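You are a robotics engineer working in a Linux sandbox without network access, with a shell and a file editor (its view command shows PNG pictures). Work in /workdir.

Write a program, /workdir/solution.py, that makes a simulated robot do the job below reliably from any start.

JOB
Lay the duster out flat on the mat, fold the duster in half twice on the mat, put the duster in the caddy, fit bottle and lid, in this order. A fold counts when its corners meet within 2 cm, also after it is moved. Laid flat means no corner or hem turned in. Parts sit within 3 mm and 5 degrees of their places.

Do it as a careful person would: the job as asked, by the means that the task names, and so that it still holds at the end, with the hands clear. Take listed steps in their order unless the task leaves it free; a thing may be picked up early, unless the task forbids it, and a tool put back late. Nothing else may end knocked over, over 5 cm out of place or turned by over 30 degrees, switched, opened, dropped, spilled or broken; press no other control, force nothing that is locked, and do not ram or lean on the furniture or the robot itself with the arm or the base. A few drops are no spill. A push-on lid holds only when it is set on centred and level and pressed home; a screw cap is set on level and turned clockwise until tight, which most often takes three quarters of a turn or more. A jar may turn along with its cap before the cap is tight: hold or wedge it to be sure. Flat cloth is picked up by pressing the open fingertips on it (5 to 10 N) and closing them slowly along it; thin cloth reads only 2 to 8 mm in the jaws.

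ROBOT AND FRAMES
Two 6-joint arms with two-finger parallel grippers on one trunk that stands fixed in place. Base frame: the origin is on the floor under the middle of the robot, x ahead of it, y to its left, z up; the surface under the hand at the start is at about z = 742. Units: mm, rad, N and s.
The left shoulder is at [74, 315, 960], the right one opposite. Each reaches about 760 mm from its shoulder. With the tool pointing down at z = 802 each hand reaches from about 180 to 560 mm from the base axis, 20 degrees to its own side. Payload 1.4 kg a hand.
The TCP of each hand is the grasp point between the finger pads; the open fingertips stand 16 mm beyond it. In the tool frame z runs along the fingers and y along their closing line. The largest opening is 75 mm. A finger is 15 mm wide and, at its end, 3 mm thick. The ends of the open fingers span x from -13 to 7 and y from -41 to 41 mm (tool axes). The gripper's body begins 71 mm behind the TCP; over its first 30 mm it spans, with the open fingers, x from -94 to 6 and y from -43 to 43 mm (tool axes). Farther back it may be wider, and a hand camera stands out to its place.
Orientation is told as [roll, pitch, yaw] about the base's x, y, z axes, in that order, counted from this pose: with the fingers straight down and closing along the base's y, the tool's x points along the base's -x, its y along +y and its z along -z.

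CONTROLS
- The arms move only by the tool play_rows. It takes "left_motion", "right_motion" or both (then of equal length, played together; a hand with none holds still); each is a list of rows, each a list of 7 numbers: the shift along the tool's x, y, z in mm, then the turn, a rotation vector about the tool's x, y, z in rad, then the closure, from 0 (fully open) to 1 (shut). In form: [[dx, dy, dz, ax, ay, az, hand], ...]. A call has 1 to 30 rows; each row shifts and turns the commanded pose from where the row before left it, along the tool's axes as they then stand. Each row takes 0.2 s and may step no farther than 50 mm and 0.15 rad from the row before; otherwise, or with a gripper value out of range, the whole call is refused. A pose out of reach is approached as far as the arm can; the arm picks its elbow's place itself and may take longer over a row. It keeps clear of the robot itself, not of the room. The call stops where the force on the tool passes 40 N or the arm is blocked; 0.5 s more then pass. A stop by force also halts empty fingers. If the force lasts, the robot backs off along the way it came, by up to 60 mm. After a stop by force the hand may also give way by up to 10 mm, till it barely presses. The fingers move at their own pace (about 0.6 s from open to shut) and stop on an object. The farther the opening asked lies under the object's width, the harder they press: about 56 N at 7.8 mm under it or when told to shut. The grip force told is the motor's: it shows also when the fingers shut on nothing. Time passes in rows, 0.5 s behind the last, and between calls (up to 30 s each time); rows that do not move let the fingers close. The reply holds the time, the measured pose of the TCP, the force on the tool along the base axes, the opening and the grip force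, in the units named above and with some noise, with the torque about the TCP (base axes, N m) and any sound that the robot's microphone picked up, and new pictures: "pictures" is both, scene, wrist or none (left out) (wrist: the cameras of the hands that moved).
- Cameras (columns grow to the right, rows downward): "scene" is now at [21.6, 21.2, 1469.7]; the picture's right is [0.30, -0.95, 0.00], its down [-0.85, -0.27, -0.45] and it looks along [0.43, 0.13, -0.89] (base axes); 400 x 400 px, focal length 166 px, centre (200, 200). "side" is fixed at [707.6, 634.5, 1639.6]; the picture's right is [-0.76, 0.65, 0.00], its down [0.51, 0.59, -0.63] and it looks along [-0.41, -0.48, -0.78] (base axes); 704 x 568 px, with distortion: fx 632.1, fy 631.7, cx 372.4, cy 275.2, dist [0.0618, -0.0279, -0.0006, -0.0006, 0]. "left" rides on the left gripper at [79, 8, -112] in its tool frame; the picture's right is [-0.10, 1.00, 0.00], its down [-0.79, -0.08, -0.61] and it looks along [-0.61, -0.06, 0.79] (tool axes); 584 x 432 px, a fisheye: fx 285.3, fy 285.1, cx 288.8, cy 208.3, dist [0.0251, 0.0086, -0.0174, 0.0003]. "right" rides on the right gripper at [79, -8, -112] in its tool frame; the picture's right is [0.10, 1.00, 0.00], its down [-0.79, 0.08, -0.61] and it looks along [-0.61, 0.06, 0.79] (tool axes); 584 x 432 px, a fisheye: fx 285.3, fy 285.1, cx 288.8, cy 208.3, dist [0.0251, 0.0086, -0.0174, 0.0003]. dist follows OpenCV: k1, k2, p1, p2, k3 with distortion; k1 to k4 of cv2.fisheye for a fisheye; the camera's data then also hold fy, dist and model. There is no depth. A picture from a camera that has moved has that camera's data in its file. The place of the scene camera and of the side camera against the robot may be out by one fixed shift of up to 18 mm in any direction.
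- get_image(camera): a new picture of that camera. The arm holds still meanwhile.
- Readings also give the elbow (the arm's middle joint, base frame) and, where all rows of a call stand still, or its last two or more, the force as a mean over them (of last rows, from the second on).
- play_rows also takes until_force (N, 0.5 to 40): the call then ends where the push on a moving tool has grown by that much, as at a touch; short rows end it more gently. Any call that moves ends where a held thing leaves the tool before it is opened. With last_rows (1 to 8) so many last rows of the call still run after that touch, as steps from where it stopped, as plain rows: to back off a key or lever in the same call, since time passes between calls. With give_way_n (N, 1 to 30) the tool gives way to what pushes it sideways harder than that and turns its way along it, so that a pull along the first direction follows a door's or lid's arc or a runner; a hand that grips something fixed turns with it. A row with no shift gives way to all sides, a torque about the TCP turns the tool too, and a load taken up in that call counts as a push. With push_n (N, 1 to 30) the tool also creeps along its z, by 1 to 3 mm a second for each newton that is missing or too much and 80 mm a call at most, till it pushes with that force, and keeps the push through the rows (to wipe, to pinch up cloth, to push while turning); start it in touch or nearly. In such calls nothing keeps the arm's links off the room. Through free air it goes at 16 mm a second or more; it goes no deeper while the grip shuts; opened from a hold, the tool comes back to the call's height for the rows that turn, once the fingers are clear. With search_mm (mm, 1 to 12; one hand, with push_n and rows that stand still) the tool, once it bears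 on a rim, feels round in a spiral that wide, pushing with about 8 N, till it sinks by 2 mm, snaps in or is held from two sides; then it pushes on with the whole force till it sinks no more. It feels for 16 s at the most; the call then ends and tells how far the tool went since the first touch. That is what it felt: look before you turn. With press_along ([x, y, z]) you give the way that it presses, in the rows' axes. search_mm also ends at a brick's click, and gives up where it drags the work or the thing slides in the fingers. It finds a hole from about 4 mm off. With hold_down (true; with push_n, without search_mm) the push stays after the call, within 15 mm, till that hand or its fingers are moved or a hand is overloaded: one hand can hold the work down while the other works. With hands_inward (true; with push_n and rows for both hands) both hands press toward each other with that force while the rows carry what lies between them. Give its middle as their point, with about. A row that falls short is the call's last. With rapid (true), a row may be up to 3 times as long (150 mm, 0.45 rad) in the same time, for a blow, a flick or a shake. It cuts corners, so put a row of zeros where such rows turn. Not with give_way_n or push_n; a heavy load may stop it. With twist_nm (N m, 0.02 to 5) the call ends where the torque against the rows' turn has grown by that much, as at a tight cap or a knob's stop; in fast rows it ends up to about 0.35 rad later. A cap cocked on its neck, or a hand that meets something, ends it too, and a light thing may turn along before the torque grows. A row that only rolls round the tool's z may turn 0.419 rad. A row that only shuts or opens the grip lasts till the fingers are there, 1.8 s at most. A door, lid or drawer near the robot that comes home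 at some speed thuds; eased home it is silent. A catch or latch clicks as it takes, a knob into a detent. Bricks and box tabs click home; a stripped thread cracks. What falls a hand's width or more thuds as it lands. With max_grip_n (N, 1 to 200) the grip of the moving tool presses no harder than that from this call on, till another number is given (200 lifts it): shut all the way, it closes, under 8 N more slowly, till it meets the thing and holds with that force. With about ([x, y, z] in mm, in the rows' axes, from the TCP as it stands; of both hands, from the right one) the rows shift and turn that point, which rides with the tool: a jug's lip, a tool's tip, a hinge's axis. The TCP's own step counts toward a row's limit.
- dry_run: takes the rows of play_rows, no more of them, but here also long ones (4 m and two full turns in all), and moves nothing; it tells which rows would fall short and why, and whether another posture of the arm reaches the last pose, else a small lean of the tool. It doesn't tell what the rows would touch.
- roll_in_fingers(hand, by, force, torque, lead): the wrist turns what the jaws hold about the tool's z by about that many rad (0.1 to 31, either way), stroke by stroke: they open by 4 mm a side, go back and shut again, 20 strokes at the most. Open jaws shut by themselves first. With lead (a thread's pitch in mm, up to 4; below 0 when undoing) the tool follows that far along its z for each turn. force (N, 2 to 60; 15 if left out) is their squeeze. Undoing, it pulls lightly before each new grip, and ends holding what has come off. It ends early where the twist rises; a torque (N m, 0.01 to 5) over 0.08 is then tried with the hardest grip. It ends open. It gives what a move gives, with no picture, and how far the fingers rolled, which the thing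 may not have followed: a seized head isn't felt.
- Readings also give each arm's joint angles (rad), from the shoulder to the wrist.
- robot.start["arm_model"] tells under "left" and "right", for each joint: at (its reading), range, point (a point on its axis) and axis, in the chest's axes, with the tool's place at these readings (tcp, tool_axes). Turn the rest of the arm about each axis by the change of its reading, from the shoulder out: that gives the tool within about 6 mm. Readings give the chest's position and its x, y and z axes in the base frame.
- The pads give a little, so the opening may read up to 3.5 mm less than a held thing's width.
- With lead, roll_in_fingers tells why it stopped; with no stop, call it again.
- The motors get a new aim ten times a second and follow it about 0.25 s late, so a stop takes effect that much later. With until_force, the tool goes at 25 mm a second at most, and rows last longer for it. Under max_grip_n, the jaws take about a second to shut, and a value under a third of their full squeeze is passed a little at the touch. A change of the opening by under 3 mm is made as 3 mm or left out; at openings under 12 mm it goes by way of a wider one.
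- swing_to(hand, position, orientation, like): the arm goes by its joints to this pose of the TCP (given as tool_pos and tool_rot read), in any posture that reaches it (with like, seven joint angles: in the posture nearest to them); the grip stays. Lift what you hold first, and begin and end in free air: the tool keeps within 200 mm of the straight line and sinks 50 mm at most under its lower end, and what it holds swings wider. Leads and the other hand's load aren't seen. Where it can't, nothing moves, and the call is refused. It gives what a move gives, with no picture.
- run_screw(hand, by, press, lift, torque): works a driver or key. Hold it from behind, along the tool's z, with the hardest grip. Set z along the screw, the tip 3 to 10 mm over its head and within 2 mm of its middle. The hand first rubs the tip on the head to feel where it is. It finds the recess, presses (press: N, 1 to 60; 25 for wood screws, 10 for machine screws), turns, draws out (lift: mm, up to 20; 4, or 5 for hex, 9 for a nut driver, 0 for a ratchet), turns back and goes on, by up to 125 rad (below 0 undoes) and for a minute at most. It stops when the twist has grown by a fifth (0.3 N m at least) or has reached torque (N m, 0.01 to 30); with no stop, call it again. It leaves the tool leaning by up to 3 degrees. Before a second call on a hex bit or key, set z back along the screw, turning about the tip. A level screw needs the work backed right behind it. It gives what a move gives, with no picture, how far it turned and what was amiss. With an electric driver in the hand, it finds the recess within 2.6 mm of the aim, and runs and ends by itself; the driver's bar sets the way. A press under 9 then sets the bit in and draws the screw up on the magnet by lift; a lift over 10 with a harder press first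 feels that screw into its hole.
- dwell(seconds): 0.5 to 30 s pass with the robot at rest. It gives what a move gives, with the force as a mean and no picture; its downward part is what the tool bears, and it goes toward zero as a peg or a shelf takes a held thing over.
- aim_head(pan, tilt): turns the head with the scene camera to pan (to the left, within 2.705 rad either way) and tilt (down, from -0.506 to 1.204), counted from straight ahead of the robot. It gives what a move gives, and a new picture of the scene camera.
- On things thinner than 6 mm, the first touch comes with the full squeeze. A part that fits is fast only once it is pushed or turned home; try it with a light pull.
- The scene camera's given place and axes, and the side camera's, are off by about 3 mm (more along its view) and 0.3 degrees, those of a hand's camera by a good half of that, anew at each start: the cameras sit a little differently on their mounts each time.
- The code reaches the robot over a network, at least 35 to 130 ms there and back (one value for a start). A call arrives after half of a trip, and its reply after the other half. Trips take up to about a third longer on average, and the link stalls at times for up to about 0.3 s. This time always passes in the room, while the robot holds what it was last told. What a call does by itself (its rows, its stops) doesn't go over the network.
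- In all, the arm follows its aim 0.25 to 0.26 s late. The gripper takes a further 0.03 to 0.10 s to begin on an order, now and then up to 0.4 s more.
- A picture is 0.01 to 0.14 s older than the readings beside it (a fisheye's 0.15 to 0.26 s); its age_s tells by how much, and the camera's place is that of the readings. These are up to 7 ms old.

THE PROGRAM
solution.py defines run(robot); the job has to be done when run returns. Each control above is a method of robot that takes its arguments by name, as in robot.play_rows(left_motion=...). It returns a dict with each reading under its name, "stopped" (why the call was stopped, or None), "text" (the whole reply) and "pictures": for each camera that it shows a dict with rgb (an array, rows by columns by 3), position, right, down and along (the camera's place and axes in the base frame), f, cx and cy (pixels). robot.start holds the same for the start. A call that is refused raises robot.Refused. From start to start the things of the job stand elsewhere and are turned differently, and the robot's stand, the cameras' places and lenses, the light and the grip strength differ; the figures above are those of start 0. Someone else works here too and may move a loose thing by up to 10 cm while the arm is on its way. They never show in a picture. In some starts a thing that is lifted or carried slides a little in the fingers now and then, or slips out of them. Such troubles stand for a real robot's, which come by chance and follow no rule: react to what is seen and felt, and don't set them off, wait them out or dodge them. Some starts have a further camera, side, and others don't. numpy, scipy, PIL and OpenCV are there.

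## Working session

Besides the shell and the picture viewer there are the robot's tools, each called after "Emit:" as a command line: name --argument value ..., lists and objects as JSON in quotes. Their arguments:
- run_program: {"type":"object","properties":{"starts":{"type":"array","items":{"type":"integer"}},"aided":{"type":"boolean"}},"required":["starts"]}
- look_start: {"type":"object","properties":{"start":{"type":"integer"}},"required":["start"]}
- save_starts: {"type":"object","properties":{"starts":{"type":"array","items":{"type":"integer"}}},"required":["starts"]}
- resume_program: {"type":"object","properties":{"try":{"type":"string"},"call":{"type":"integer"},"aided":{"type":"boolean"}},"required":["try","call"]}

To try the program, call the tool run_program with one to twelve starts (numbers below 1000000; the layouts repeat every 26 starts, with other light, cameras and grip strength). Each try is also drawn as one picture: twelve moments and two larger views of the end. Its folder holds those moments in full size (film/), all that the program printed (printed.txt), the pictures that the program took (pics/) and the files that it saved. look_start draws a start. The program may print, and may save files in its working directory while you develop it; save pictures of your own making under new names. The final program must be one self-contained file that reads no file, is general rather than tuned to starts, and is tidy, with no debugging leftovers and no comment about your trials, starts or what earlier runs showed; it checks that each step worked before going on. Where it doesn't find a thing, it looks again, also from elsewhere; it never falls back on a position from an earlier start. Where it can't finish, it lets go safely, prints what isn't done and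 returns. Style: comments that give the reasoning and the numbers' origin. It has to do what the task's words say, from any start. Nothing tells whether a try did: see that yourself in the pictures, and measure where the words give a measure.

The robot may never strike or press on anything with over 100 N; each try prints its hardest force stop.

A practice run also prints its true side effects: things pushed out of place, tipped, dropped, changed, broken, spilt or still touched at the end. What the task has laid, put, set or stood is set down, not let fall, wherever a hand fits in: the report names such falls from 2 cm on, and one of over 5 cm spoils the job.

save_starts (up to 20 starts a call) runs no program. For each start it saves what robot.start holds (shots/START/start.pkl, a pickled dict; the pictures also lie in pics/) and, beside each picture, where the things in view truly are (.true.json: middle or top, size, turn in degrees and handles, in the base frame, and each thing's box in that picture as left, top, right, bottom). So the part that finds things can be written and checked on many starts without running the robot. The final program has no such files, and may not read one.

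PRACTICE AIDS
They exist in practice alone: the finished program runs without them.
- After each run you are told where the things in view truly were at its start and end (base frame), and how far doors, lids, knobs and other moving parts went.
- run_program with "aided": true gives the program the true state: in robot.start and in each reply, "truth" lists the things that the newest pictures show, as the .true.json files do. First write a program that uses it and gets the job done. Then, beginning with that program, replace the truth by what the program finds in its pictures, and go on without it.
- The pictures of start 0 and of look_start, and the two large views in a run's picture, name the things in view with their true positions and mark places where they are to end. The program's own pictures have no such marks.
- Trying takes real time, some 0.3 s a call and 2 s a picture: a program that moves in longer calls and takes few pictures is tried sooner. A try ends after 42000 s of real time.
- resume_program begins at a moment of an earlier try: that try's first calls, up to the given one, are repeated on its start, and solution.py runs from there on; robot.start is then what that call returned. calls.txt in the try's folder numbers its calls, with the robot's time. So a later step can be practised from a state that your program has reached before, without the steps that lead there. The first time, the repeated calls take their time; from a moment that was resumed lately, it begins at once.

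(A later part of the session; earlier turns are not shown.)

```bash
cd /workdir; cat src/p08_opening.py; cat src/p11_main.py; cat e22.py; cat src/dev.py
```

```text
# ----------------------------------------------------------------------------
# Opening the duster out
# ----------------------------------------------------------------------------

def work_square(rig):
    """Where the duster is laid out: well on the mat, and as near both arms as that allows."""
    return Square(rig.floor.nearest((410, 0), DUSTER / 2 + 22), rig.floor.yaw, DUSTER / 2)


def shake(rig, hands):
    """Flaps the hanging duster to and fro; folds that only friction keeps fall open."""
    beats = [(-35, 70), (35, 0), (-35, 70), (35, 0), (-35, 70), (0, 0)]
    rig.follow([poses_of(rig.shifted(hands, at(ahead * rig.floor.axes[0], up))) for ahead, up in np.repeat(beats, 2, axis=0)],
               still=4, rapid=True)


def draw_out(rig, hand):
    """Lifts the duster by one hand and trails it across the mat, ending low and still holding it."""
    floor, stance = rig.floor, rig.arms[hand].stance
    near, wide = max(floor.local(np.array([310.0, 0.0]))[0], -150), SIDE[hand] * (floor.half[1] - 30)
    start, end, middle = floor.place((near + 150, -wide)), floor.place((near, wide)), work_square(rig).centre
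    park(rig, [OTHER[hand]])

    def over(place, height, yaw, most=1.8, pitch=0.0):
        return {hand: Stance(at(place, MAT_Z + height), wrist_yaw(hand, place, yaw, most), pitch)}

    # It is lifted over the middle of the mat, where a slip does no harm. Its diagonal is 417 mm.
    rig.line((over((stance.tips[:2] + middle) / 2, max(200, stance.tips[2] - MAT_Z), stance.yaw), 35), (over(middle, 425, stance.yaw, 0.8), 40))
    if hand in holding(rig):
        shake(rig, [hand])
        back = heading(start - end)
        rig.line((over(start, 425, back, 0.3), 40), still=1)
        # At the end the hand leans away from the duster, to make room for the other.
        rig.line((over(start + 100 * unit(end - start), 385, back, 0.5), 30), (over(end, 70, back, 1.0, 0.6), 30))


class Spreading(TwoHands):
    """The way in which both hands, from these stances, lift the duster, stretch it and lay it down.

    `overhang` tells how far the held hem is beyond each hand's jaws."""

    TOP = DUSTER + 20

    def __init__(self, rig, stances, body, grips=None):
        super().__init__(stances)
        self.rig, self.floor = rig, rig.floor
        self.twist = wrap(self.floor.yaw + np.pi / 2 - self.line)
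        # The held hem is drawn away from the robot or toward it, whichever keeps the same
        # face up: turning the duster over would twist the corners in the jaws.
        self.way = 1 if cross2(along(self.line), body - self.middle) > -25 else -1
        self.overhang = dict.fromkeys(SIDE, 20.0)
        if grips:
            out = -self.way * left_of(unit((grips["left"].spot.tip - grips["right"].spot.tip)[:2]))
            self.overhang = {hand: np.clip(grip.overhang(out), 10, 62) for hand, grip in grips.items()}
        beyond = np.mean([*self.overhang.values()])
        # Along the mat: the duster ends 22 mm inside its edge, or where the hands can still stand upright.
        # A run of 400 mm drags the free hem 100 mm, as far as the arms' reach and the leaflet allow.
        origin = self.floor.local(np.zeros(2))[0]
        edge = self.floor.half[0] - 22
        self.end = self.way * np.clip(self.way * (origin + 395) + 130, DUSTER - edge - beyond, edge - beyond)
        self.start = np.clip(self.end - 400 * self.way, origin + 200, min(MAT_HALF + 15, origin + 720))
        self.hang = np.clip(self.start, origin + 300, origin + 480)
        self.length = DUSTER - beyond

    def over(self, middle, height, twist, width):
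        """Hands that are near each other lean apart."""
        inward = -0.6 * ramp(width, 280, 170) * along(self.line + twist)
        return {hand: stance.swung(SIDE[hand] * inward) for hand, stance in super().over(middle, height, twist, width).items()}

    def hold_at(self, ahead, height, width):
        """The hold so far along the mat; a wide one moves toward the mat's middle."""
        play = max(self.floor.half[1] - 30 - max(width, DUSTER) / 2, 0)
        middle = self.floor.place((ahead, np.clip(self.floor.local(np.zeros(2))[1], -play, play)))
        return self.over(middle, height, self.twist, width)

    def lift(self):
        width = max(self.width - 12, min(self.width, 220), 160)
        top = self.hold_at(self.hang, self.TOP, width)
        centre = (top["left"].tips + top["right"].tips)[:2] / 2
        return [(self.over(self.middle + (centre - self.middle) * share, height, share * self.twist, width), 35)
                for share, height in ((0.1, 120), (0.4, 220), (0.8, 290))] + [(top, 35)]

    def landing(self, width):
        """The stances at the end, and how far the hands must turn against the duster to have them."""
        ends, cost = self.hold_at(self.end, 3, width), 0.0
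        for hand, stance in ends.items():
            stance = stance.moved(at(self.way * (DUSTER - self.length - self.overhang[hand]) * self.floor.axes[0], 0))
            found = stances_at(self.rig, hand, stance.tips, [stance.yaw], [stance.pitch] if width < 220 else PITCHES)
            ends[hand] = found[0][1] if found else stance
            cost += abs(wrap(ends[hand].yaw - bearing(hand, stance.tips)) - self.yaw(hand, stance.tips, self.twist)) + (not found)
        if self.rig.stance_gap(ends) < 0:
            return self.hold_at(self.end, 5, width), cost + 1
        return ends, cost

    def is_clear(self):
        return all(self.rig.stance_gap(stances) > -8 for stances in straight(self.stances, self.lift()))

    def stretch(self):
        """Parts the hands until the soft arms stay behind their command, and tells the width.

        While it is less than a hem's, they pull harder: a fold may be all that holds."""
        arms = self.rig.arms
        width = norm(arms["left"].stance.tips - arms["right"].stance.tips)
        while width < DUSTER * np.sqrt(2) and len(holding(self.rig)) == 2:
            width += 22
            self.rig.line((self.hold_at(self.hang, self.TOP, width), 12), still=1)
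            reached = norm(arms["left"].tips() - arms["right"].tips())
            if width - reached > (13 if reached > 245 else 32):
                return max(reached - (4 if reached > 245 else 10), 150)
        return width

    def run(self):
        """Ends on the mat, still holding, and tells how wide the hold is."""
        rig, way = self.rig, self.way
        rig.line(*self.lift())
        width = self.stretch()
        if len(holding(rig)) < 2:
            return 0
        ends, cost = self.landing(width)
        back, out = at(-way * self.floor.axes[0], 0), at(self.floor.axes[1], 0)
        flap = max(DUSTER - self.length - 21, 20)    # what hangs over in front, beyond the top of the pinched loop
        say('lay way', way, 'start', float(self.start), 'end', float(self.end), 'twist', self.twist, 'width', width, 'overhang', np.array([*self.overhang.values()]), 'cost', float(cost)) #DEV

        def near_end(behind, height, inward=0.0):
            return {hand: s.moved(behind * back + height * UP - inward * SIDE[hand] * out) for hand, s in ends.items()}

        # The free hem meets the mat while the hands move on, so it trails instead of curling under.
        # For the same reason the hands back up as the held hem comes down.
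        rig.line((self.hold_at(self.start, self.length + 20, width), 30),
                 (self.hold_at(self.start + 120 * way, self.length - 45, width), 26),
                 (near_end(0, flap + 22), 30), (near_end(0, flap - 6), 10), (near_end(0.8 * flap, 2, 2), 6))
        return width


def best_pair(rig, duster, least, pinched):
    """Grips for both hands on what is most likely one hem, or None if no pair is worth `least`.

    Once the duster lies fairly open, only a hem of full length has both its corners free. The
    corners that were `pinched` last are better left to hang and trail, which smooths them."""
    pairs, fairly_open = [], ramp(duster.spread, 0.55, 0.7)
    for i, a in enumerate(duster.corners[:5]):
        for b in duster.corners[i + 1:9]:
            length = norm(a.tip - b.tip)
            worth = a.quality * (0.35 + 0.65 * ramp(b.quality, 0, 0.8))
            worth *= 0.3 + 0.7 * ramp(duster.bulge(a.tip, b.tip), 30, 12)
            worth *= 0.15 + 0.85 * ramp(length, 170 + 65 * fairly_open, 265 + 18 * fairly_open) * ramp(length, 330, 307)
            worth *= (1 - 0.15 * fairly_open) ** sum(norm(c.tip[:2] - place[:2]) < 75 for c in (a, b) for place in pinched)
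            if worth > least and 200 < length < 370:
                pairs += [(worth, a, b), (worth, b, a)]
    best = least, None
    for worth, left, right in sorted(pairs, key=lambda p: -p[0]):
        if worth <= best[0] or left.tip[1] < right.tip[1] - 110:
            continue
        choices = [{"left": a, "right": b} for a in spot_grips(rig, "left", left, toward=(right.tip - left.tip)[:2])[:7]
                   for b in spot_grips(rig, "right", right, toward=(left.tip - right.tip)[:2])[:7]]
        for grips in sorted(choices, key=lambda grips: grips["left"].cost + grips["right"].cost)[:18]:
            spreading = Spreading(rig, {hand: grip.shut() for hand, grip in grips.items()}, duster.centre, grips)
            value = worth * np.exp(-0.1 * (grips["left"].cost + grips["right"].cost) - 0.06 * abs(spreading.twist))
            if value > best[0]:
                value *= np.exp(-0.25 * spreading.landing(260)[1])
            if value > best[0] and grips_gap(rig, grips) > 0 and spreading.is_clear():
                best = value, grips
    say('pair', best[0], least) #DEV
    return best[1]


def best_first_grip(rig, duster, hem):
    """One hand's grip on the likeliest corner, or on its longer hem; the hand on the mat's side trails it out more easily."""
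    best = 0.0, None
    for corner in duster.corners[:6]:
        longer = int(np.argmax(corner.runs))
        spot = corner.hem_spot(longer, min(corner.runs[longer] - 25, 110)) if hem and corner.runs[longer] > 75 else corner
        for hand in SIDE:
            for grip in spot_grips(rig, hand, spot)[:1]:
                value = corner.quality * np.exp(-0.25 * grip.cost + SIDE[hand] * (rig.mat.centre[1] - 40) / 500)
                best = max(best, (value, {hand: grip}), key=lambda b: b[0])
    return best[1]


def best_second_grip(rig, hand, duster):
    """The free hand's grip on the trailed-out duster: the held corner's neighbour, if that shows.

    The opposite corner would give two stacked triangles, so a point on one of its hems is taken instead.
    If the duster is still a lump, its far end will do, as the stretch opens it."""
    held, best = rig.arms[OTHER[hand]].stance, (0.0, None)
    end = duster.border[np.argmax(np.linalg.norm(duster.border - held.tips[:2], axis=1))]
    spots = [(0.03, Spot(end, unit(end - held.tips[:2]), duster.eye))]
    for corner in duster.corners[:8]:
        length = norm(corner.tip - held.tips)
        if length > 335:
            spots.append((0.15 * corner.quality, corner))
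            spots += [(corner.quality * (0.3 + 0.6 * ramp(run, 75, 155)), corner.hem_spot(hem, min(run - 25, 130)))
                      for hem, run in enumerate(corner.runs) if run >= 75]
        elif length > 130:
            neighbour = ramp(length, 215, 245) * ramp(length, 305, 280)
            spots.append((corner.quality * (0.2 + 0.4 * ramp(length, 130, 205) + 1.6 * neighbour), corner))
    for worth, spot in sorted(spots, key=lambda s: -s[0]):
        for grip in spot_grips(rig, hand, spot)[:8] if worth > best[0] else []:
            spreading = Spreading(rig, {hand: grip.shut(), OTHER[hand]: held}, duster.centre)
            if grips_gap(rig, {hand: grip}) > 0 and spreading.is_clear():
                best = max(best, (worth * np.exp(-0.15 * grip.cost), {hand: grip}), key=lambda b: b[0])
                break
    say('second', best[0], [(round(float(w), 2), int(norm(s.tip - held.tips))) for w, s in spots]) #DEV
    return best[1]


def fetch(rig):
    """Finds the duster in the caddy or anywhere on the table, and trails it back onto the mat."""
    def finder(view, place):
        try:
            duster = Duster([view], place.centre, 230)
        except Failed:
            return None
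        return duster if rig.mat.local(duster.centre)[0] < MAT_HALF else None   # the leaflet shows a duster too

    duster = search(rig, "duster", finder, [Square(rig.caddy.centre, 0, 150)] + table_places(rig, -1))
    others = [box for name, (box, _) in rig.room.items() if name not in ("caddy", "lid")]
    contour = duster.border.astype(np.float32)

    def worth(place):
        """Well inside its outline, and clear of the caddy's walls and the other things."""
        clear = min(abs(rig.caddy.outside(place)), *(box.distance(place) for box in others))
        return min(cv2.pointPolygonTest(contour, place, True), 30) + min(clear, 55) - 0.02 * norm(place - duster.centre)

    place = np.array(max(product(*np.linspace(contour.min(0), contour.max(0), 21).T), key=worth), float)
    hand = "left" if place[1] > 0 else "right"
    park(rig, [OTHER[hand]])
    grip = Grip(None, Stance(at(place, MAT_Z + 3), bearing(hand, place)), 44, np.zeros(2), 0)
    if pinch(rig, {hand: grip}):
        rig.line(({hand: rig.arms[hand].stance.raised_to(MAT_Z + 380)}, 30))
        draw_out(rig, hand)
        set_down(rig)


def spread_once(rig, duster, stuck, pinched):
    """One round of opening the duster out. Every round tends to free more of its hem and corners."""
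    best = duster.corners[0].quality if duster.corners else 0
    least = max(best * (0.2 - 0.17 * ramp(duster.spread, 0.4, 0.8)), 0.02)
    grips = None if stuck else best_pair(rig, duster, least, pinched)
    if grips is None:
        grips = best_first_grip(rig, duster, hem=stuck % 2 == 0 and stuck > 0)
        if grips is None:
            raise Failed("no corner of the duster is in reach")
        park(rig, [hand for hand in SIDE if hand not in grips])
    if len(take_hold(rig, grips)) == 1:
        draw_out(rig, holding(rig)[0])
    for last in (False, False, True):
        if len(holding(rig)) == 1:
            free, grips = OTHER[holding(rig)[0]], None
            duster = survey(rig, [free], Square(work_square(rig).place((-20, 30 * SIDE[free])), 0, 150), 380)
            second = duster and best_second_grip(rig, free, duster)
            if second:
                take_hold(rig, second)
        if len(holding(rig)) < 2:
            break
        width = Spreading(rig, {hand: arm.stance for hand, arm in rig.arms.items()}, duster.centre, grips).run()
        if len(holding(rig)) < 2:
            break
        if last or width < DUSTER + 20:
            let_go(rig, SIDE)
            break
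        # Held wider than a hem, it lies as two stacked triangles, and their tip is next to both held corners.
        free = min(SIDE, key=lambda hand: getattr(rig.arms[hand].grip.spot, "quality", 0) - (rig.arms[hand].width > 2.9))
        say('diagonal', width, 'free', free) #DEV
< truncated lines 267-304 >
...ay, hem.way), insets)]
        plan = plan_strokes(rig, SIDE, strokes)
        if plan:
            say('IRON', *hem.ends, 'lack', hem.lack, 'bulge', hem.bulge, 'slack', float(hem.slack), 'outward', float(outward), 'aside', aside, 'insets', insets) #DEV
            make_strokes(rig, plan, 4, 0.6)
            return True
    say('IRON', *hem.ends, 'lack', hem.lack, 'cost inf') #DEV
    return False


class Opener:
    """Chooses the next step toward a flat duster, and remembers what has been tried."""

    def __init__(self, rig):
        self.rig = rig
        self.before, self.stuck = 0.0, 0
        self.pinched, self.ironed = [], []     # where the hands last held it; the ways it has been ironed since

    def hems_to_iron(self, duster):
        """The hem that was held comes first, as the slack lies there; then the worst of the others.

        Each corner is ironed once at least. A hem is ironed twice only where little is left to do."""
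        hems = hems_of(duster, self.rig.mat)
        if duster.spread < 0.7 or max(max(hem.lack, 1.5 * hem.bulge) for hem in hems) > 95 or len(self.ironed) >= 4 + 2 * (duster.spread > 0.93):
            return
        for hem in hems:
            hem.done = sum(hem.out @ way > 0.7 for way in self.ironed)
            hem.held = bool(self.pinched) and hem.out @ unit(np.mean(self.pinched, axis=0)[:2] - duster.centre) > 0.7
            hem.off = 8 - self.rig.floor.room(duster.border, -hem.out)
        for index, hem in enumerate(hems):
            hem.fresh = (not hem.done) * ((not hems[index - 1].done) + (not hems[index - 3].done))   # corners not yet ironed
            if hem.held and not hem.done:
                yield hem, max(hem.slack + 12, hem.off + 10, 15)
        for hem in sorted(hems, key=lambda hem: 15 * hem.done - hem.lack - hem.bulge - 4 * hem.fresh):
            flawed = hem.lack > 9 or hem.bulge > 7 or hem.off > 4 or self.rig.mat.outside(np.array(hem.ends)).max() > -3
            if (flawed and hem.done <= (duster.spread > 0.93)) or hem.fresh == max(1, *(other.fresh for other in hems)):
                yield hem, max(hem.bulge + 8, hem.off + 10)

    def is_done(self, duster):
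        """A corner or hem that is turned in shortens a side or bends it by 20 mm or more; less than that are ripples.

        Those are ironed out too, as long as that promises to help."""
        hems, mat = hems_of(duster, self.rig.mat), self.rig.mat
        say('flat?', 'lack', np.array([h.lack for h in hems]), 'bulge', np.array([h.bulge for h in hems]), 'out', float(mat.outside(duster.border).max()), 'yaw', heading(hems[0].way)) #DEV
        return (not duster.unseen and duster.spread > 0.965 and mat.outside(duster.border).max() < 0
                and all(max(hem.lack, 1.3 * hem.bulge) < 15 for hem in hems) and not any(self.hems_to_iron(duster)))

    def step(self, duster):
        for hem, outward in self.hems_to_iron(duster):
            self.ironed.append(hem.out)
            if iron(self.rig, hem, outward):
                return
        if self.is_done(duster):    # what was left to iron is out of reach
            return
        # A round that opened nothing would only repeat itself: two layers were pinched as one.
        failed = duster.spread < min(self.before + 0.03, 0.62) or (abs(duster.spread - self.before) < 0.004 and duster.spread < 0.9)
        self.stuck, self.before, self.ironed = self.stuck + failed, 0.0 if failed else duster.spread, []
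        spread_once(self.rig, duster, self.stuck * failed, self.pinched)
        self.pinched = [arm.tips() for arm in self.rig.arms.values()]


# ----------------------------------------------------------------------------
# The job
# ----------------------------------------------------------------------------

def get_ready(rig):
    for last in (False, False, True):
        try:
            calibrate(rig)
            return take_stock(rig)
        except Failed as failure:
            if last:
                raise
            print("while getting ready:", failure)


def close_caddy(rig):
    """The lid passes close by the bottle, so that is looked at once more."""
    fit_part(rig, Lid)
    if not any(is_fitted(rig, Bottle) for _ in range(3)):
        fit_part(rig, Bottle)


def run(robot):
    rig = Rig(robot)
    steps = [("find the things", get_ready),
             ("lay the duster flat, fold it twice and put it in the caddy", stow_duster),
             ("fit the bottle", lambda rig: fit_part(rig, Bottle)),
             ("fit the lid", close_caddy)]
    for index, (_, step) in enumerate(steps):
        try:
            step(rig)
        except (Failed, robot.Refused) as failure:
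            print("Stopped: %s. Not done: %s." % (failure, "; ".join(name for name, _ in steps[index:])))
            return retreat(rig)
    park(rig, SIDE)
    print("The job is done.")
_run, _in, _fold0 = run, lies_in_caddy, folded
def close_looks(rig, hand, corner, out, label, both=False):
    for wish, distance in ((-UP, 200), (unit(at(-out, -1.0)), 220))[:1 + both]:
        pts = np.array([corner + at(d, 0) for d in ((0, 0), (30, 0), (-30, 0), (0, 30), (0, -30))]) - at(15 * out, 0)
        try: look_at(rig, [hand], pts, distance, wish=wish); say('CLOSE', label, len(DEV['views']) - 1)
        except Knocked: raise
        except Failed as f: say('no close look', f)
def lies_in_caddy(rig, way):
    seen = _in(rig, way); good = gaps(rig).max() < 21; say('VERDICT seen', seen, 'true', gaps(rig).max(), DEV['V'])
    close_looks(rig, 'right', own(rig).mean(0), unit(rig.caddy.axes[1] - rig.caddy.axes[0]), 'caddy')
    DEV['V'] = dict(smooth=1 - DEV['V']['smooth'])
    return False
def folded(duster, way, folds):
    rig = DEV['rig']; box = _fold0(duster, way, folds); rough = duster.rectangle(way)
    if rig.mat.outside(duster.centre) > 0: return box
    if folds == 1:
        if box is not None:
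            for end in (1, -1): close_looks(rig, 'left', at(rough.place(rough.half * (-1, end)), 746), unit(end * rough.axes[1] - rough.axes[0]), 'strip%d' % end)
        return box
    if gaps(rig).max() < 60: close_looks(rig, 'left', at(rough.place(rough.half * (-1, 1)), 748), unit(rough.axes[1] - rough.axes[0]), 'packet', True)
    if box is None and gaps(rig).max() < 30: say('ACCEPTED by truth'); return rough
    if gaps(rig).max() > 34: say('REJECTED by truth', box is not None); return None
    return box
def run(robot):
    DEV['limit'] = 900; DEV['V'] = dict(smooth=DEV['var'] % 2)
    try: _run(Spy(robot))
    except TimeUp: say('TIME UP')


# ---- development only ----
import pickle, os, time
DEV = dict(views=[], truth=None, t=0, calls=0, log=[], rig=None)
def say(*a):
    s = ' '.join(np.array2string(np.asarray(x), precision=1, suppress_small=True) if isinstance(x, np.ndarray) else ('%.2f' % x if isinstance(x, float) else str(x)) for x in a)
    with open('dev.txt', 'a') as f: f.write('[%d %.0fs] %s\n' % (DEV['calls'], DEV['t'], s))
class TimeUp(BaseException): pass
class Spy:
    def __init__(s, robot): s.r = robot; s.start = robot.start; s.Refused = robot.Refused; DEV['truth'] = robot.start.get('truth')
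    def __getattr__(s, n):
        f = getattr(s.r, n)
        def g(**k):
            if DEV['t'] > DEV.get('limit', 1e9): raise TimeUp()
            r = f(**k); DEV['calls'] += 1; DEV['t'] = r.get('t', DEV['t'])
            if r.get('truth'):
                old = {t['name'] + ('T' if 'top' in t else ''): t for t in DEV['truth'] or []}
                old.update({t['name'] + ('T' if 'top' in t else ''): t for t in r['truth']}); DEV['truth'] = list(old.values())
            if r.get('stopped'): say('STOPPED', r['stopped'], '|', r.get('text','')[:0])
            if 'sound' in r.get('text', '') or 'heard' in r.get('text', ''): say('SOUND', [l for l in r['text'].split('\n') if 'sound' in l or 'heard' in l])
            return r
        return g
def truth(name, top=False):
    for t in DEV['truth'] or []:
        if t['name'] == name and ('top' in t) == top: return t
def keep(view, label=''):
    d = {k: (np.packbits(v) if k == 'covered' else v) for k, v in view.__dict__.items() if k not in ('smooth', 'share', 'rgb')}
    os.makedirs('views', exist_ok=True); n = len(DEV['views']); DEV['views'].append(0)
    cv2.imwrite('views/%03d.png' % n, view.rgb[:, :, ::-1])
    pickle.dump((d, label, DEV['truth'], DEV['calls'], DEV['rig'] and DEV['rig'].mat and DEV['rig'].mat.__dict__), open('views/%03d.pkl' % n, 'wb'))
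    du = truth('duster')
    say('view', n, label, getattr(view, 'hand', ''), getattr(view, 'support', ''), *([view.surprise * [1, 1, 1, 57, 57, 57]] if hasattr(view, 'surprise') else []), *([np.array(du['own_corners']).astype(int).tolist(), du['lies_open']] if du else []))
    return view
_look = Rig.look
def _look2(self, hand, *a, **k):
    DEV['rig'] = self
    import sys
    v=_look(self, hand, *a, **k); v.hand=hand; v.width=self.arms[hand].width
    return keep(v, sys._getframe(1).f_code.co_name.replace('<listcomp>','look_at'))
Rig.look = _look2
def side_view(rig, label='side'):
    if 'side' in rig.robot.start['pictures'] or DEV.get('side'): return keep(View(rig.robot.get_image(camera='side')['pictures']['side']), label)
def _flat(o):
    if isinstance(o, Spy): return None
    if type(o).__name__ in globals() and hasattr(o, '__dict__'): return ('__obj__', type(o).__name__, _flat(o.__dict__))
    if isinstance(o, dict): return {k: _flat(v) for k, v in o.items()}
    if isinstance(o, (list, tuple)): return type(o)(_flat(v) for v in o)
    return o
def _unflat(o):
    if isinstance(o, tuple) and len(o) == 3 and isinstance(o[0], str) and o[0] == '__obj__':
        x = object.__new__(globals()[o[1]]); x.__dict__.update(_unflat(o[2])); return x
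    if isinstance(o, dict): return {k: _unflat(v) for k, v in o.items()}
    if isinstance(o, (list, tuple)): return type(o)(_unflat(v) for v in o)
    return o
def save_state(obj, name):
    pickle.dump((_flat(obj), DEV['truth']), open('state_%s.pkl' % name, 'wb')); say('STATE', name)
def load_state(path, robot):
    obj, DEV['truth'] = pickle.load(open(path, 'rb')); obj = _unflat(obj); getattr(obj, 'rig', obj).robot = robot; getattr(obj, 'rig', obj).chance = np.random.default_rng(0); return obj
try: DEV['var']=int(os.getcwd().split('start')[-1].split('_')[0])
except Exception: DEV['var']=0
def offset(rig):
    return at(rig.mat.centre-np.array(truth('mat',True)['top'][:2]),0)
def own(rig):
    return np.array(truth('duster')['own_corners'])+offset(rig)
def dev_pinch(rig,grips,shifts):
    for h,g in grips.items():
        c=g.spot or Spot(g.stance.tips,None); d=np.linalg.norm(own(rig)[:,:2]-c.tip[:2]-shifts[h][:2],axis=1) if truth('duster') else np.zeros(1)
        say('PINCH',h,type(c).__name__,c.tip,'q',float(getattr(c,'quality',0)),'angle',float(getattr(c,'angle',0)),'own',int(d.argmin()),float(d.min()),'bite',g.bite,'draw',g.draw,'cost',float(g.cost),'yaw',int(np.degrees(wrap(g.stance.yaw))),'pitch',g.stance.pitch,'shift',shifts[h],'err',rig.arms[h].tips()-g.stance.tips-shifts[h],'F',rig.arms[h].force)
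def dev_look(rig,hands,label):
    if not DEV.get('looks',1): return
    for h in hands:
        v=View(rig.robot.get_image(camera=h)['pictures'][h]); a=rig.arms[h]; a.calibration.correct(v,a.read,a.q,a.lag(),None); v.hand=h; v.width=a.width
        keep(v,label); say('  tips',h,a.tips(),'w',a.width)
    if label in ('hang','draped','carried','inside','tent','shaken','unshaken') and not side_view(rig,label+'_side'):
        keep(View(rig.robot.get_image(camera='scene')['pictures']['scene']),label+'_scene')
def gaps(rig):
    c=own(rig); return np.array([np.linalg.norm(c[i]-c[j]) for i,j in ((0,1),(1,2),(2,3),(3,0),(0,2),(1,3))])
def dev_fold(rig,duster,box,stray):
    if 'plan' in DEV and box.half.max()<110 and rig.mat.outside(box.centre)<0: dev_at(DEV['plan'],'after',[])
    say('FOLD size',2*box.half,'at',box.centre,'yaw',box.yaw,'stray',float(stray.min()),float(stray.max()),'spread',duster.spread,*(['gaps',gaps(rig),'top',truth('duster')['top_z'],'open',truth('duster')['lies_open']] if truth('duster') else []))
def dev_part(rig,hand,part):
    rig.look(hand,learn=False); dev_parts(rig)
def dev_parts(rig):
    if truth('caddy'):
        c=Square(truth('caddy',True)['top'],np.radians(truth('caddy',True)['yaw']+90),0)
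        say('  TRUE', *[x for n in ('polish bottle','caddy lid') for x in (n,c.local(truth(n)['centre']),truth(n)['foot_top_z'],truth(n)['yaw'],truth(n)['tilt'])],'caddy',truth('caddy')['centre'],truth('caddy')['yaw'])
def dev_round(rig,duster):
    n=DEV['round']=DEV.get('round',-1)+1
    du=truth('duster')
    say('ROUND',n,'spread',duster.spread,*(['true',du['lies_open'],'top',du['top_z'],'gaps',gaps(rig)] if du else []),'unseen',duster.unseen,[round(float(c.quality),2) for c in duster.corners[:4]])

def dev_at(p,label,hands,*more):
    rig=p.rig; dev_look(rig,hands,'near')
    if label in ('lifted','top','laid') and DEV.get('looks',1): side_view(rig,label+'_side')
    if not truth('duster'): return
    loc=lambda c: np.c_[(c[...,:2]-p.origin)@p.way,(c[...,:2]-p.origin)@p.across,c[...,2]-MAT_Z].round().astype(int).tolist()
    if label=='before': DEV['ids']=np.argsort(own(rig)[:,:2]@p.way); DEV['plan']=p
    ids=DEV['ids']; a,b=rig.arms[p.first],rig.arms[p.second]
    say('AT',label,'moving',ids[:2].tolist(),loc(own(rig)[ids[:2]]),'static',loc(own(rig)[ids[2:]]),'A',loc(a.tips()[None]),'B',loc(b.tips()[None]),'w',a.width,b.width,'F',(a.force.round().tolist(),b.force.round().tolist()) if label in('top','laid') else '',*[loc(m[None]) if isinstance(m,np.ndarray) and m.shape==(3,) else m for m in more])
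def dev_packet(rig,box,label,hands):
    dev_look(rig,hands,'near')
    if DEV.get('looks',1) and label!='carried': side_view(rig,label+'_side') or hands or dev_look(rig,['right'],'near')
    if truth('duster'):
        c=own(rig); tips=rig.arms['right'].tips()
        if label=='before': DEV['order']=np.argsort(c[:,2]); DEV['hand']=np.sign(cross2(box.axes[0],c.mean(0)[:2]-box.centre))
        u=box.axes[0] if label in ('before','held','after') else along(heading(tips-c.mean(0))+DEV['hand']*0.55)
        d=c[DEV['order']]-c[DEV['order'][0]]
        say('PK',label,'(short,inward,z)',np.c_[d[:,:2]@u,-DEV['hand']*d[:,:2]@left_of(u),d[:,2]].round().astype(int).tolist()[1:],'at',c.mean(0),'max',gaps(rig).max(),'head',heading(u),'tips',tips,'w',rig.arms['right'].width)

DEV['V']={}
def dev_pk(rig, label, hands, u):
    dev_look(rig, hands, 'near')
    if DEV.get('looks',1): side_view(rig, label + '_side')
    if not truth('duster'): return
    c = own(rig)
    if label == 'before': DEV['order'] = np.argsort(c[:, 2])
    d = c[DEV['order']] - c[DEV['order'][0]]
    say('PK', label, '(along,left,z)', np.c_[d[:, :2] @ u, d[:, :2] @ left_of(u), d[:, 2]].round().astype(int).tolist()[1:], 'at', at(rig.caddy.local(c.mean(0)), c[:, 2].mean()), 'max', gaps(rig).max(), 'open', truth('duster')['lies_open'], 'top', truth('duster')['top_z'], 'tips', rig.arms['right'].tips(), 'w', rig.arms['right'].width)
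```

```bash
cd /workdir; cat src/p03_arm.py
```

```text
# ----------------------------------------------------------------------------
# The arms: self-calibration on the mat, and moves that allow for friction
# ----------------------------------------------------------------------------

class Calibration:
    """Kalman filter for how an arm truly stands, given its readings.

    The readings are off by up to 6 degrees. Every hand picture that shows the
    mat's edges tells the camera's true pose, and so trains this model. All
    places in the program are thereby counted from the mat.

    Unknowns, as (mean, spread), from fits of this model to the arms:"""

    PRIOR = np.array(
        [(0, .015), (0, .02), (0, .02), (0, .05), (0, .05), (0, .06)]              # joint offsets, rad
        + [(.42, .15), (.08, .05), (.05, .05), (.07, .1), (.15, .1), (.12, .1)]    # twist per rad of lag
        + [(0, 1e-6), (.0008, .0005), (0, .0015), (.007, .004), (.008, .01), (.004, .01)]  # sag per N m
        + [(0, 1.5), (0, 1.5), (0, 4), (0, .003), (0, .003), (0, .003)]            # tool shift and turn
        + [(6, 14), (0, 14), (0, 5), (0, .008), (-.015, .008)])                    # base shift and lean
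    UNMODELLED = np.diag(np.square([0.8, 0.8, 0.6, 0.002, 0.002, 0.002]))          # what such fits leave

    def __init__(self, hand):
        self.hand = hand
        self.mean = self.PRIOR[:, 0].copy()
        self.cov = np.diag(self.PRIOR[:, 1] ** 2)

    def pose(self, q, lag):
        """The true TCP and tool axes, and how they change with the unknowns."""
        p, rot, points, axes = forward(self.hand, q)
        # Rough masses (kg) of the links and the hand; only the trend with posture matters.
        masses = [(1, points[1:3].mean(0), 1.2), (2, points[2:4].mean(0), 1.0),
                  (4, points[4], 0.85), (5, p - rot @ (30, 0, 95), 0.8)]
        load = 9.81e-3 * sum(m * (np.arange(6) <= link) * cross2(c - points, axes) for link, c, m in masses)
        m = self.mean
        p, rot, points, axes = forward(self.hand, q + m[:6] + m[6:12] * lag + m[12:18] * load)
        joints = np.vstack([np.cross(axes, p - points).T, axes.T])
        arm, lean = p + rot @ m[18:21] - points[0], turn([m[27], m[28], 0])
        base = np.vstack([np.c_[np.eye(3), np.cross(np.eye(3)[:2], arm).T], np.c_[np.zeros((3, 3)), np.eye(3)[:, :2]]])
        slope = np.hstack([joints, joints * lag, joints * load, np.kron(np.eye(2), rot), base])
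        return points[0] + m[24:27] + lean @ arm, lean @ rot @ turn(m[21:24]), slope

    def joints_for(self, p, rot):
        """The readings at which the tool truly has this pose. At an end stop it gives up 1 degree rather than 1 mm."""
        q, weights = np.clip(inverse(self.hand, p, rot)[0], JOINT_MIN, JOINT_MAX), np.repeat((1, 57), 3)
        for _ in range(6):
            true_p, true_rot, slope = self.pose(q, np.zeros(6))
            error = weights * np.r_[p - true_p, turn_vector(rot @ true_rot.T)]
            bounds = np.maximum(JOINT_MIN - q, -0.3), np.minimum(JOINT_MAX - q, 0.3)
            step = lsq_linear(weights[:, None] * slope[:, :6], error, bounds, method="bvls").x
            q = q + step
            if norm(step) < 0.002:
                break
        return q

    def correct(self, view, read, q, lag, mat):
        """Gives the view its true place, and the tool's as view.tool; learns from the mat's edges, if given."""
        p, rot, slope = self.pose(q, lag)
        offset, mount = read[1].T @ (view.p - read[0]), read[1].T @ view.rot
        rays = []
        if mat is not None:
            rays = view.rays(mat_border(view))
            rays = rays[np.abs(mat.outside(border_misfit(mat, MAT_Z, rays, p + rot @ offset, rot @ mount)[1])) < 90]
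        spread = slope @ self.cov @ slope.T + self.UNMODELLED
        whiten = np.linalg.cholesky(np.linalg.inv(spread)).T
        x, view.support = np.zeros(6), 0

        def misfit(x):
            tool = turn(x[3:]) @ rot
            return view.focal[0] * border_misfit(mat, MAT_Z, rays, p + x[:3] + tool @ offset, tool @ mount)[0]

        def slope_at(x):
            steps = np.diag([0.1] * 3 + [0.0003] * 3)
            return np.array([(misfit(x + s) - misfit(x - s)) / (2 * s.sum()) for s in steps]).T

        if len(rays) >= 30:
            # Neighbouring border points err together, so each counts as if good to 1 px only.
            first = np.clip(view.focal[0] * np.sqrt(np.trace(spread[3:, 3:])) + 2, 3, 25)
            for width in np.repeat(np.geomspace(first, 0.7, 5), 3):
                r, grad = misfit(x), slope_at(x)
                # What hides the mat gives false edges inside it, never outside.
                weight = 1 / (1 + (r / width / np.where(r > 0, 1 + width / 8, 1)) ** 2) ** 2 / max(width / 2, 1) ** 2
                info = grad.T @ (weight[:, None] * grad)
                pull = grad.T @ (weight * (grad @ x - r))
                x = np.linalg.solve(info + whiten.T @ whiten, pull)
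            r = misfit(x)
            support = int(np.sum(np.abs(r) < 0.8))
            if support >= max(25, 0.4 * len(r)) and np.mean(r > 2.5) < 0.08 and norm(whiten @ x) < 7:
                view.support = support
                gain = self.cov @ slope.T @ whiten.T @ whiten
                self.mean += gain @ x
                self.cov -= gain @ (spread - np.linalg.inv(info + whiten.T @ whiten)) @ gain.T
            else:
                x = np.zeros(6)
        view.tool = p + x[:3], turn(x[3:]) @ rot
        view.p, view.rot = view.tool[0] + view.tool[1] @ offset, view.tool[1] @ mount
        view.surprise = x


class Arm:
    # Friction leaves each joint about this far short of its command (readings against commands).
    FRICTION = np.array([0.005, 0.018, 0.016, 0.011, 0.010, 0.009])
    STIFFNESS = np.array([80.0, 80.0, 80.0, 10.0, 10.0, 10.0])   # N m / rad; agrees with the force readings

    def __init__(self, hand, reply):
        self.hand = hand
        self.calibration = Calibration(hand)
        self.closure = 0.0
        self.grip = None    # how it pinches the duster, while it does
        self.in_step = True     # whether the commanded pose is known exactly
        self.take(reply)
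        self.anchor()

    def take(self, reply):
        rot = Rotation.from_euler("xyz", reply[self.hand + "_tool_rot"]).as_matrix() @ FINGERS_DOWN
        self.read = np.array(reply[self.hand + "_tool_pos"], float), rot
        self.q = inverse(self.hand, *self.read)[0]
        self.width, self.joints = reply[self.hand + "_width"], list(reply[self.hand + "_joint angles"])
        self.squeeze = reply[self.hand + "_finger_force"]
        self.force = np.array(reply.get(self.hand + "_mean force", reply[self.hand + "_force"]), float)

    def anchor(self):
        """Takes the present readings for the commanded pose."""
        self.sent, self.aim, self.lead = self.read, self.q.copy(), np.zeros(6)
        self.goal = self.pose()
        self.stance = stance_of(*self.goal)

    def lag(self):
        return np.clip(self.q - inverse(self.hand, *self.sent)[0], -0.04, 0.04)

    def pose(self):
        return self.calibration.pose(self.q, self.lag())[:2]

    def tips(self):
        p, rot = self.pose()
        return p + rot @ (-3, 0, TIP)

    def command(self, q):
        """Joint command that brings the arm to q: it leads by the friction, the way each joint goes."""
        step = q - self.aim
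        moving = np.abs(step) > 0.0015
        self.lead = np.where(moving, np.sign(step) * self.FRICTION, self.lead)
        self.aim = np.where(moving, q, self.aim)
        return np.clip(q + self.lead, JOINT_MIN - 0.03, JOINT_MAX + 0.03)

    def pushing(self, pose, force, point=(-3, 0, TIP)):
        """Joint command for a pose in which a point of the tool bears on something: it bends the soft joints just so far."""
        self.goal, q = pose, self.calibration.joints_for(*pose)
        p, rot, points, axes = forward(self.hand, q)
        return self.command(q + np.cross(axes, p + rot @ point - points) @ force / 1000 / self.STIFFNESS)

    def row_to(self, q, closure):
        p, rot = forward(self.hand, q)[:2]
        row = [*(self.sent[1].T @ (p - self.sent[0])), *turn_vector(self.sent[1].T @ rot), closure]
        self.sent = p, rot
        return [float(v) for v in row]


def rest_stance(hand):
    """Up and out to the side, out of the other hand's way and of the head's view."""
    return Stance((280, 400 * SIDE[hand], 965), 0, 0.15)


def raised(hand, p, rot):
    """This pose moved up over everything on the table, and inward where the reach asks for it."""
    inward = -at(along(bearing(hand, p)), 0)
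    for back in range(0, 120, 15):
        higher = at(p, max(p[2], 915)) + back * inward
        if reaches(hand, higher, rot, spare=5, margin=0):
            return higher, rot
    return p, rot


def rows_needed(hand, q0, q1):
    """A row may go 50 mm and 0.15 rad at most; the fastest eighth of the move sets the pace.

    Shoulder and elbow lift the arm's weight, and fall behind if asked for more than 0.1 rad a row."""
    poses = [forward(hand, q)[:2] for q in np.linspace(q0, q1, 9)]
    pace = max(max(norm(p1 - p0) / 46, norm(turn_vector(rot0.T @ rot1)) / 0.138)
               for (p0, rot0), (p1, rot1) in zip(poses, poses[1:]))
    return max(1, int(np.ceil(8 * pace)), int(np.ceil((np.abs(q1 - q0) / (.14, .1, .1, .16, .16, .16)).max())))


def straight(starts, legs):
    """The hands' stances at each row on straight lines; each leg is ({hand: stance}, mm to a row)."""
    for goals, step in legs:
        # The yaw is counted from the arm's bearing, so it never passes the last joint's end stops.
        ends = {hand: [np.r_[s.tips, wrap(s.yaw - bearing(hand, s.tips)), s.pitch, s.roll] for s in (starts[hand], goal)]
                for hand, goal in goals.items()}
        count = int(np.ceil(max(max(norm((b - a)[:3]) / step, norm((b - a)[3:]) / 0.12, 1) for a, b in ends.values())))
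        for share in np.arange(1, count + 1) / count:
            between = {hand: a + share * (b - a) for hand, (a, b) in ends.items()}
            yield {hand: Stance(x[:3], x[3] + bearing(hand, x), *x[4:]) for hand, x in between.items()}
        starts = goals


class Rig:
    """Both arms and the cameras. Poses given to it are true ones: (TCP, tool axes)."""

    def __init__(self, robot):
        self.robot = robot
        self.arms = {hand: Arm(hand, robot.start) for hand in SIDE}
        self.mat = self.caddy = None
        self.floor = None   # the part of the mat that is clear of other things
        self.room = {}      # boxes to keep out of, by name, as (footprint, top)
        self.chance = np.random.default_rng(0)      # so that no second look is from just the same place

    def take(self, reply):
        for arm in self.arms.values():
            arm.take(reply)
        return reply

    def angles(self, hand):
        return inverse(hand, *self.arms[hand].goal)[0]

    def room_gap(self, hand, q):
        """How clear one arm is of the table, the boxes and the robot's body."""
        shape = balls(hand, q)
        gaps = [body_gap(hand, q), (shape[1:, 2] - shape[1:, 3]).min() - MAT_Z]
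        for square, top in self.room.values():
            gaps.append((np.hypot(square.distance(shape), np.maximum(shape[:, 2] - top, 0)) - shape[:, 3]).min())
        return min(gaps)

    def arms_gap(self, angles):
        """How clear the arms are of each other with these hands at these joint angles, and the other as it stands.

        The robot refuses a row by its own readings, so those must be clear too; 12 mm are for the commands' lead."""
        angles = {hand: angles[hand] if hand in angles else self.angles(hand) for hand in SIDE}
        least = gap(*(balls(hand, q) for hand, q in angles.items()))
        if least < 60:
            errors = {hand: arm.calibration.mean for hand, arm in self.arms.items()}
            least = min(least + 6, gap(*(balls(hand, q - errors[hand][:6]) - np.r_[errors[hand][24:27], 0]
                                         for hand, q in angles.items())))
        return least - 12

    def clearance(self, angles):
        return min(self.arms_gap(angles), *(self.room_gap(hand, q) for hand, q in angles.items()))

    def stance_gap(self, *steps):
        """The least clearance in mm over these {hand: stance}."""
        return min(self.clearance(angles_of(poses_of(stances))) for stances in steps)

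    def kept_apart(self, stances):
        """Where the arms would meet, these hands lean away from each other until they don't."""
        left, right = (stances.get(hand, arm.stance).tips for hand, arm in self.arms.items())
        inward, best = unit(unit((right - left)[:2]) + (0, -1)), (-np.inf, stances)
        for lean in np.arange(0, 0.9, 0.04):
            leant = {hand: stance.swung(SIDE[hand] * lean * inward) for hand, stance in stances.items()}
            best = max(best, (self.arms_gap(angles_of(poses_of(leant))), leant), key=lambda b: b[0])
            if best[0] >= 0:
                break
        return best[1]

    def play(self, commands, still=0, **options):
        """Plays joint commands, given for each hand as a list of (angles, closure)."""
        steps = {hand: [] for hand in commands}
        last = {hand: inverse(hand, *self.arms[hand].sent)[0] for hand in commands}
        for step in zip(*commands.values()):
            parts = 1 if options.get("rapid") else max(rows_needed(hand, last[hand], q) for hand, (q, _) in zip(commands, step))
            for hand, (q, closure) in zip(commands, step):
                steps[hand] += [(between, closure) for between in np.linspace(last[hand], q, parts + 1)[1:]]
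                last[hand], self.arms[hand].closure = q, closure
        for hand in commands:
            steps[hand] += [(last[hand], self.arms[hand].closure)] * still
        count = max(map(len, steps.values()))
        for first in range(0, count, 30):
            before = {hand: self.arms[hand].sent for hand in commands}
            rows = {hand + "_motion": [self.arms[hand].row_to(*step) for step in steps[hand][first:first + 30]]
                    for hand in commands}
            try:
                reply = self.take(self.robot.play_rows(**rows, **options))
            except self.robot.Refused as refusal:
                for hand, sent in before.items():
                    self.arms[hand].anchor()
                    self.arms[hand].sent = sent
                raise Knocked(str(refusal))
            # A row that falls short ends the call as well, but is told under a name of its own.
            stopped = reply["stopped"] or next((str(reply[name]) for name in reply if "out of reach" in name), None)
            if not stopped:
                continue
            say('SHORT', [reply[n] for n in reply if 'out of reach' in n], 'gap', self.arms_gap({h: a.q + a.calibration.mean[:6] for h, a in self.arms.items()}), [np.round(a.q, 3).tolist() for a in self.arms.values()]) #DEV
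            for arm in self.arms.values():     # after a stop the robot commands the pose that it measures
                arm.sent, arm.in_step = arm.read if arm.hand in commands else arm.sent, False
            # Cloth that shifts between closing jaws stops a call too; the caller checks its grip. A near miss does no harm either.
            row, short = re.search(r"row (\d+)", stopped), re.search(r"short by ([\d.]+) mm and ([\d.]+) rad", stopped)
            near_miss = not reply["stopped"] and short and float(short[1]) <= 10 and float(short[2]) <= 0.1
            if not near_miss and ("left the tool" not in stopped or any(self.arms[hand].grip is None for hand in commands)):
                for hand in commands:
                    self.arms[hand].anchor()
                raise Knocked(stopped)
            done = first + (int(row[1]) if row else 30)
            if done < count or not near_miss:
                self.play({hand: steps[hand][min(done, count - 1):] for hand in commands}, **options)
            return

    def fall_into_step(self, hand):
        """Rows only shift the commanded pose. After a call was cut short, this tells the robot the pose itself."""
        arm = self.arms[hand]
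        angles = Rotation.from_matrix(arm.sent[1] @ FINGERS_DOWN).as_euler("xyz")
        try:
            before = arm.read[0] #DEV
            self.take(self.robot.swing_to(hand=hand, position=arm.sent[0].tolist(), orientation=angles.tolist(), like=arm.joints))
            say('INSTEP', hand, arm.read[0] - before) #DEV
            arm.in_step = True
        except self.robot.Refused as refusal:
            print("swing_to:", refusal)

    def follow(self, path, still=0, **options):
        """Goes by the joints through a list of {hand: pose}, a row or more to each."""
        commands = {}
        for hand, goal in path[-1].items():
            arm = self.arms[hand]
            commands[hand] = [(arm.command(arm.calibration.joints_for(*poses[hand])), arm.closure) for poses in path]
            arm.goal = goal
        self.play(commands, still, **options)

    def parted(self, poses):
        """Poses a little way off, to which these hands get with the arms drawing apart from the start."""
        start = angles_of(poses)

        def moved(hand, outward, up):
            q = inverse(hand, poses[hand][0] + up * UP, poses[hand][1])[0]
            return q - (outward, 0, 0, 0, 0, 0)

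        def merit(end):
            steps = [{hand: start[hand] + share * (q - start[hand]) for hand, q in end.items()} for share in (0.1, 0.4, 1)]
            room = min(0, *(self.room_gap(hand, q) for step in steps for hand, q in step.items()))
            return np.dot([self.arms_gap(step) for step in steps], (6, 1, 0.3)) + 8 * room

        ways = [[moved(hand, outward, up) for outward in (0, 0.2) for up in (0, 40) if up or not outward or p[2] > 790]
                for hand, (p, _) in poses.items()]
        best = max((dict(zip(poses, ends)) for ends in product(*ways)), key=merit)
        return {hand: forward(hand, q)[:2] for hand, q in best.items()}

    def swing(self, goals, still=0):
        """By the joints to these poses or stances, round about if the straight way is not clear."""
        poses = {hand: goal.pose(hand) if isinstance(goal, Stance) else goal for hand, goal in goals.items()}
        now, first = {hand: self.arms[hand].goal for hand in goals}, []

        def aside(where):
            return {hand: stance_of(*pose).moved((0, 55 * SIDE[hand], 45)).pose(hand) for hand, pose in where.items()}

        def least_gap(route):
            stops = [np.array([*angles_of(stop).values()]) for stop in [now] + route + [poses]]
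            return min(self.clearance(dict(zip(poses, q))) for a, b in zip(stops, stops[1:]) for q in np.linspace(a, b, 12))

        if self.arms_gap({}) < -5:  # from so near, the robot lets the arms only part
            now = self.parted(now)
            first = [now]
        rest = {hand: rest_stance(hand).pose(hand) for hand in goals}
        risen, above = ({hand: raised(hand, *where[hand]) for hand in goals} for where in (now, poses))
        routes = [[], [above], [risen], [risen, above], [aside(poses)], [aside(now)], [aside(now), aside(poses)],
                  [risen, aside(above), aside(poses)], [aside(now), aside(risen), aside(above), aside(poses)]]
        routes += [[risen, {**risen, hand: above[hand]}, above] for hand in goals]
        routes += [[aside(risen), rest, {**rest, hand: aside(above)[hand]}, aside(above)] for hand in goals]
        enough = min(5, *(self.clearance(angles_of(end)) - 3 for end in (now, poses)))
        route = next((route for route in routes if least_gap(route) >= enough), None)
        if route is None:
            route = max(routes, key=least_gap)
            say('tight swing', least_gap(route), enough) #DEV
            if least_gap(route) < min(enough - 5, -18):   # more than the balls and boxes have to spare
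                raise Failed("no clear way for the arm")
        for hand, goal in goals.items():
            self.arms[hand].stance = goal if isinstance(goal, Stance) else stance_of(*goal)
        self.follow(first + route + [poses], still)
        for hand in goals:
            if not self.arms[hand].in_step:
                self.fall_into_step(hand)
                self.follow([{hand: poses[hand]}], still)

    def line(self, *legs, still=0, **options):
        """Straight from stance to stance; each leg is ({hand: stance}, mm to a row)."""
        steps = [self.kept_apart(stances) for stances in straight({hand: arm.stance for hand, arm in self.arms.items()}, legs)]
        for hand, stance in steps[-1].items():
            self.arms[hand].stance = stance
        self.follow([poses_of(stances) for stances in steps], still, **options)

    def shifted(self, hands, shift):
        return {hand: self.arms[hand].stance.moved(shift) for hand in hands}

    def press(self, hands, force, still=1):
        """Leans the fingertips on what is under them."""
        self.play({hand: [(self.arms[hand].pushing(self.arms[hand].goal, -share * force * UP), self.arms[hand].closure)
                          for share in (0.5, 1)] for hand in hands}, still)

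    def rub(self, shifts, widths, force, rows, still=1):
        """Slides the hands by these shifts with a downward force, while the jaws go to these openings."""
        commands = {}
        for hand, shift in shifts.items():
            arm = self.arms[hand]
            closures = np.linspace(arm.closure, 1 - widths[hand] / OPENING, rows + 1)[1:]
            # Small steps under 12 mm would go by way of a wider opening, so that part is one step.
            closures[:-1] = np.minimum(closures[:-1], 0.8)
            start, step, commands[hand] = arm.stance, arm.grip.step * (closures[-1] > 0.9), []
            for row, closure in enumerate(closures, 1):
                arm.stance = start.moved(shift * row / rows)
                if step:
                    arm.stance.roll = np.arcsin(step / max(OPENING * (1 - closure), 10 + 1.5 * abs(step)))
                # A row that only works the jaws may last 1.8 s; with a hair of roll it lasts 0.2 s.
                hair = (0, 0, 0, 0, 0, 0.002 * ((rows - row) % 2))
                commands[hand].append((arm.pushing(arm.stance.pose(hand), -force * UP) + hair, float(closure)))
        self.play(commands, still)

    def slide(self, legs, force, friction, exact=False):
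        """Drags the fingertips along with a downward force; each leg is a shift for each hand.

        The soft wrists would trail by 2 cm, so the commands also allow for this share of the force as friction.
        With `exact`, the readings tell how far they have got, and they go on until they are there."""
        arms = {hand: self.arms[hand] for hand in legs[0]}
        ends = {hand: arm.tips()[:2] + sum(leg[hand] for leg in legs) for hand, arm in arms.items()}
        ways = [{hand: unit(shift) for hand, shift in leg.items()} for leg in legs]
        for _ in range(4 if exact else 1):
            commands = {hand: [] for hand in arms}
            for shifts, way in zip(legs, ways):
                rows = max(int(np.ceil(max(map(norm, shifts.values())) / 7)), 1)
                for hand, arm in arms.items():
                    for _ in range(rows):
                        arm.stance = arm.stance.moved(at(shifts[hand] / rows, 0))
                        commands[hand].append((arm.pushing(arm.stance.pose(hand), force * at(friction * way[hand], -1)), arm.closure))
            self.play(commands, still=1)
            legs, ways = [{hand: ends[hand] - arm.tips()[:2] for hand, arm in arms.items()}], ways[-1:]
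            say('slid', *[x for hand, arm in arms.items() for x in (hand, 'lacking', legs[0][hand], 'z', float(arm.tips()[2]), 'F', arm.force)]) #DEV
            if max(legs[0][hand] @ ways[0][hand] for hand in arms) < 2:
                break
        for arm in arms.values():   # else they would go on as the force lets up
            arm.stance = Stance(at(arm.tips(), arm.stance.tips[2]), arm.stance.yaw, arm.stance.pitch, arm.stance.roll)

    def settle(self, hands, within=2.0, tries=3):
        """Takes out what friction has left between each hand and its goal."""
        for _ in range(tries):
            commands = {}
            for hand in hands:
                arm = self.arms[hand]
                p, rot = arm.pose()
                say('  settle', hand, _, 'err', p - arm.goal[0], 'q', 1000 * (arm.calibration.joints_for(*arm.goal) - arm.calibration.joints_for(p, rot)), 'lead', 1000 * (inverse(hand, *arm.sent)[0] - arm.q), 'elbow', float(arm.q[2])) #DEV
                if norm(p - arm.goal[0]) + 100 * norm(turn_vector(rot @ arm.goal[1].T)) <= within + 0.5:
                    continue
                error = arm.calibration.joints_for(*arm.goal) - arm.calibration.joints_for(p, rot)
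                lead, way = inverse(hand, *arm.sent)[0] - arm.q, np.sign(error)
                # A joint that is pushed the right way already needs the rest of the way on top;
                # one that must turn back needs its friction the other way as well.
                moving = np.abs(error) > np.array([1, 1, 1, 2, 2, 4]) * 0.001
                arm.lead = np.where(moving, way * np.maximum(way * lead, 0.85 * Arm.FRICTION), lead)
                arm.aim = arm.q + error * moving
                commands[hand] = [(arm.aim + arm.lead, arm.closure)]
            if not commands:
                return
            self.play(commands, still=1)

    def grip(self, widths, still=0, **options):
        """Moves the jaws to these openings; the row lasts until they are there."""
        self.play({hand: [(inverse(hand, *self.arms[hand].sent)[0], 1 - width / OPENING)]
                   for hand, width in widths.items()}, still, **options)

    def look(self, hand, learn=True):
        """A picture from a hand at rest, with its true place. learn=False leaves the calibration alone."""
        arm = self.arms[hand]
        for _ in range(4):
            view = View(self.robot.get_image(camera=hand)["pictures"][hand])
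            # A picture is older than its given place, so it is of use only if the arm had come to rest.
            if norm(view.p - arm.read[0] - arm.read[1] @ hand_camera(hand)[0]) < 2.5:
                break
            say('stale', norm(view.p - arm.read[0] - arm.read[1] @ hand_camera(hand)[0])) #DEV
            self.take(self.robot.dwell(seconds=0.5))
        arm.calibration.correct(view, arm.read, arm.q, arm.lag(), self.mat if learn else None)
        rows, cols = view.rgb.shape[:2]
        covered = behind_gripper(np.stack(np.meshgrid(np.arange(cols), np.arange(rows)), -1), arm.width).astype(np.uint8)
        for *centre, radius in balls(OTHER[hand], self.angles(OTHER[hand])):
            size = view.focal[0] * (radius + 15) / max(norm(centre - view.p), 100)
            cv2.circle(covered, tuple(int(x) for x in view.project(centre)[0]), int(size), 1, -1)
        view.covered = covered > 0
        return view
```

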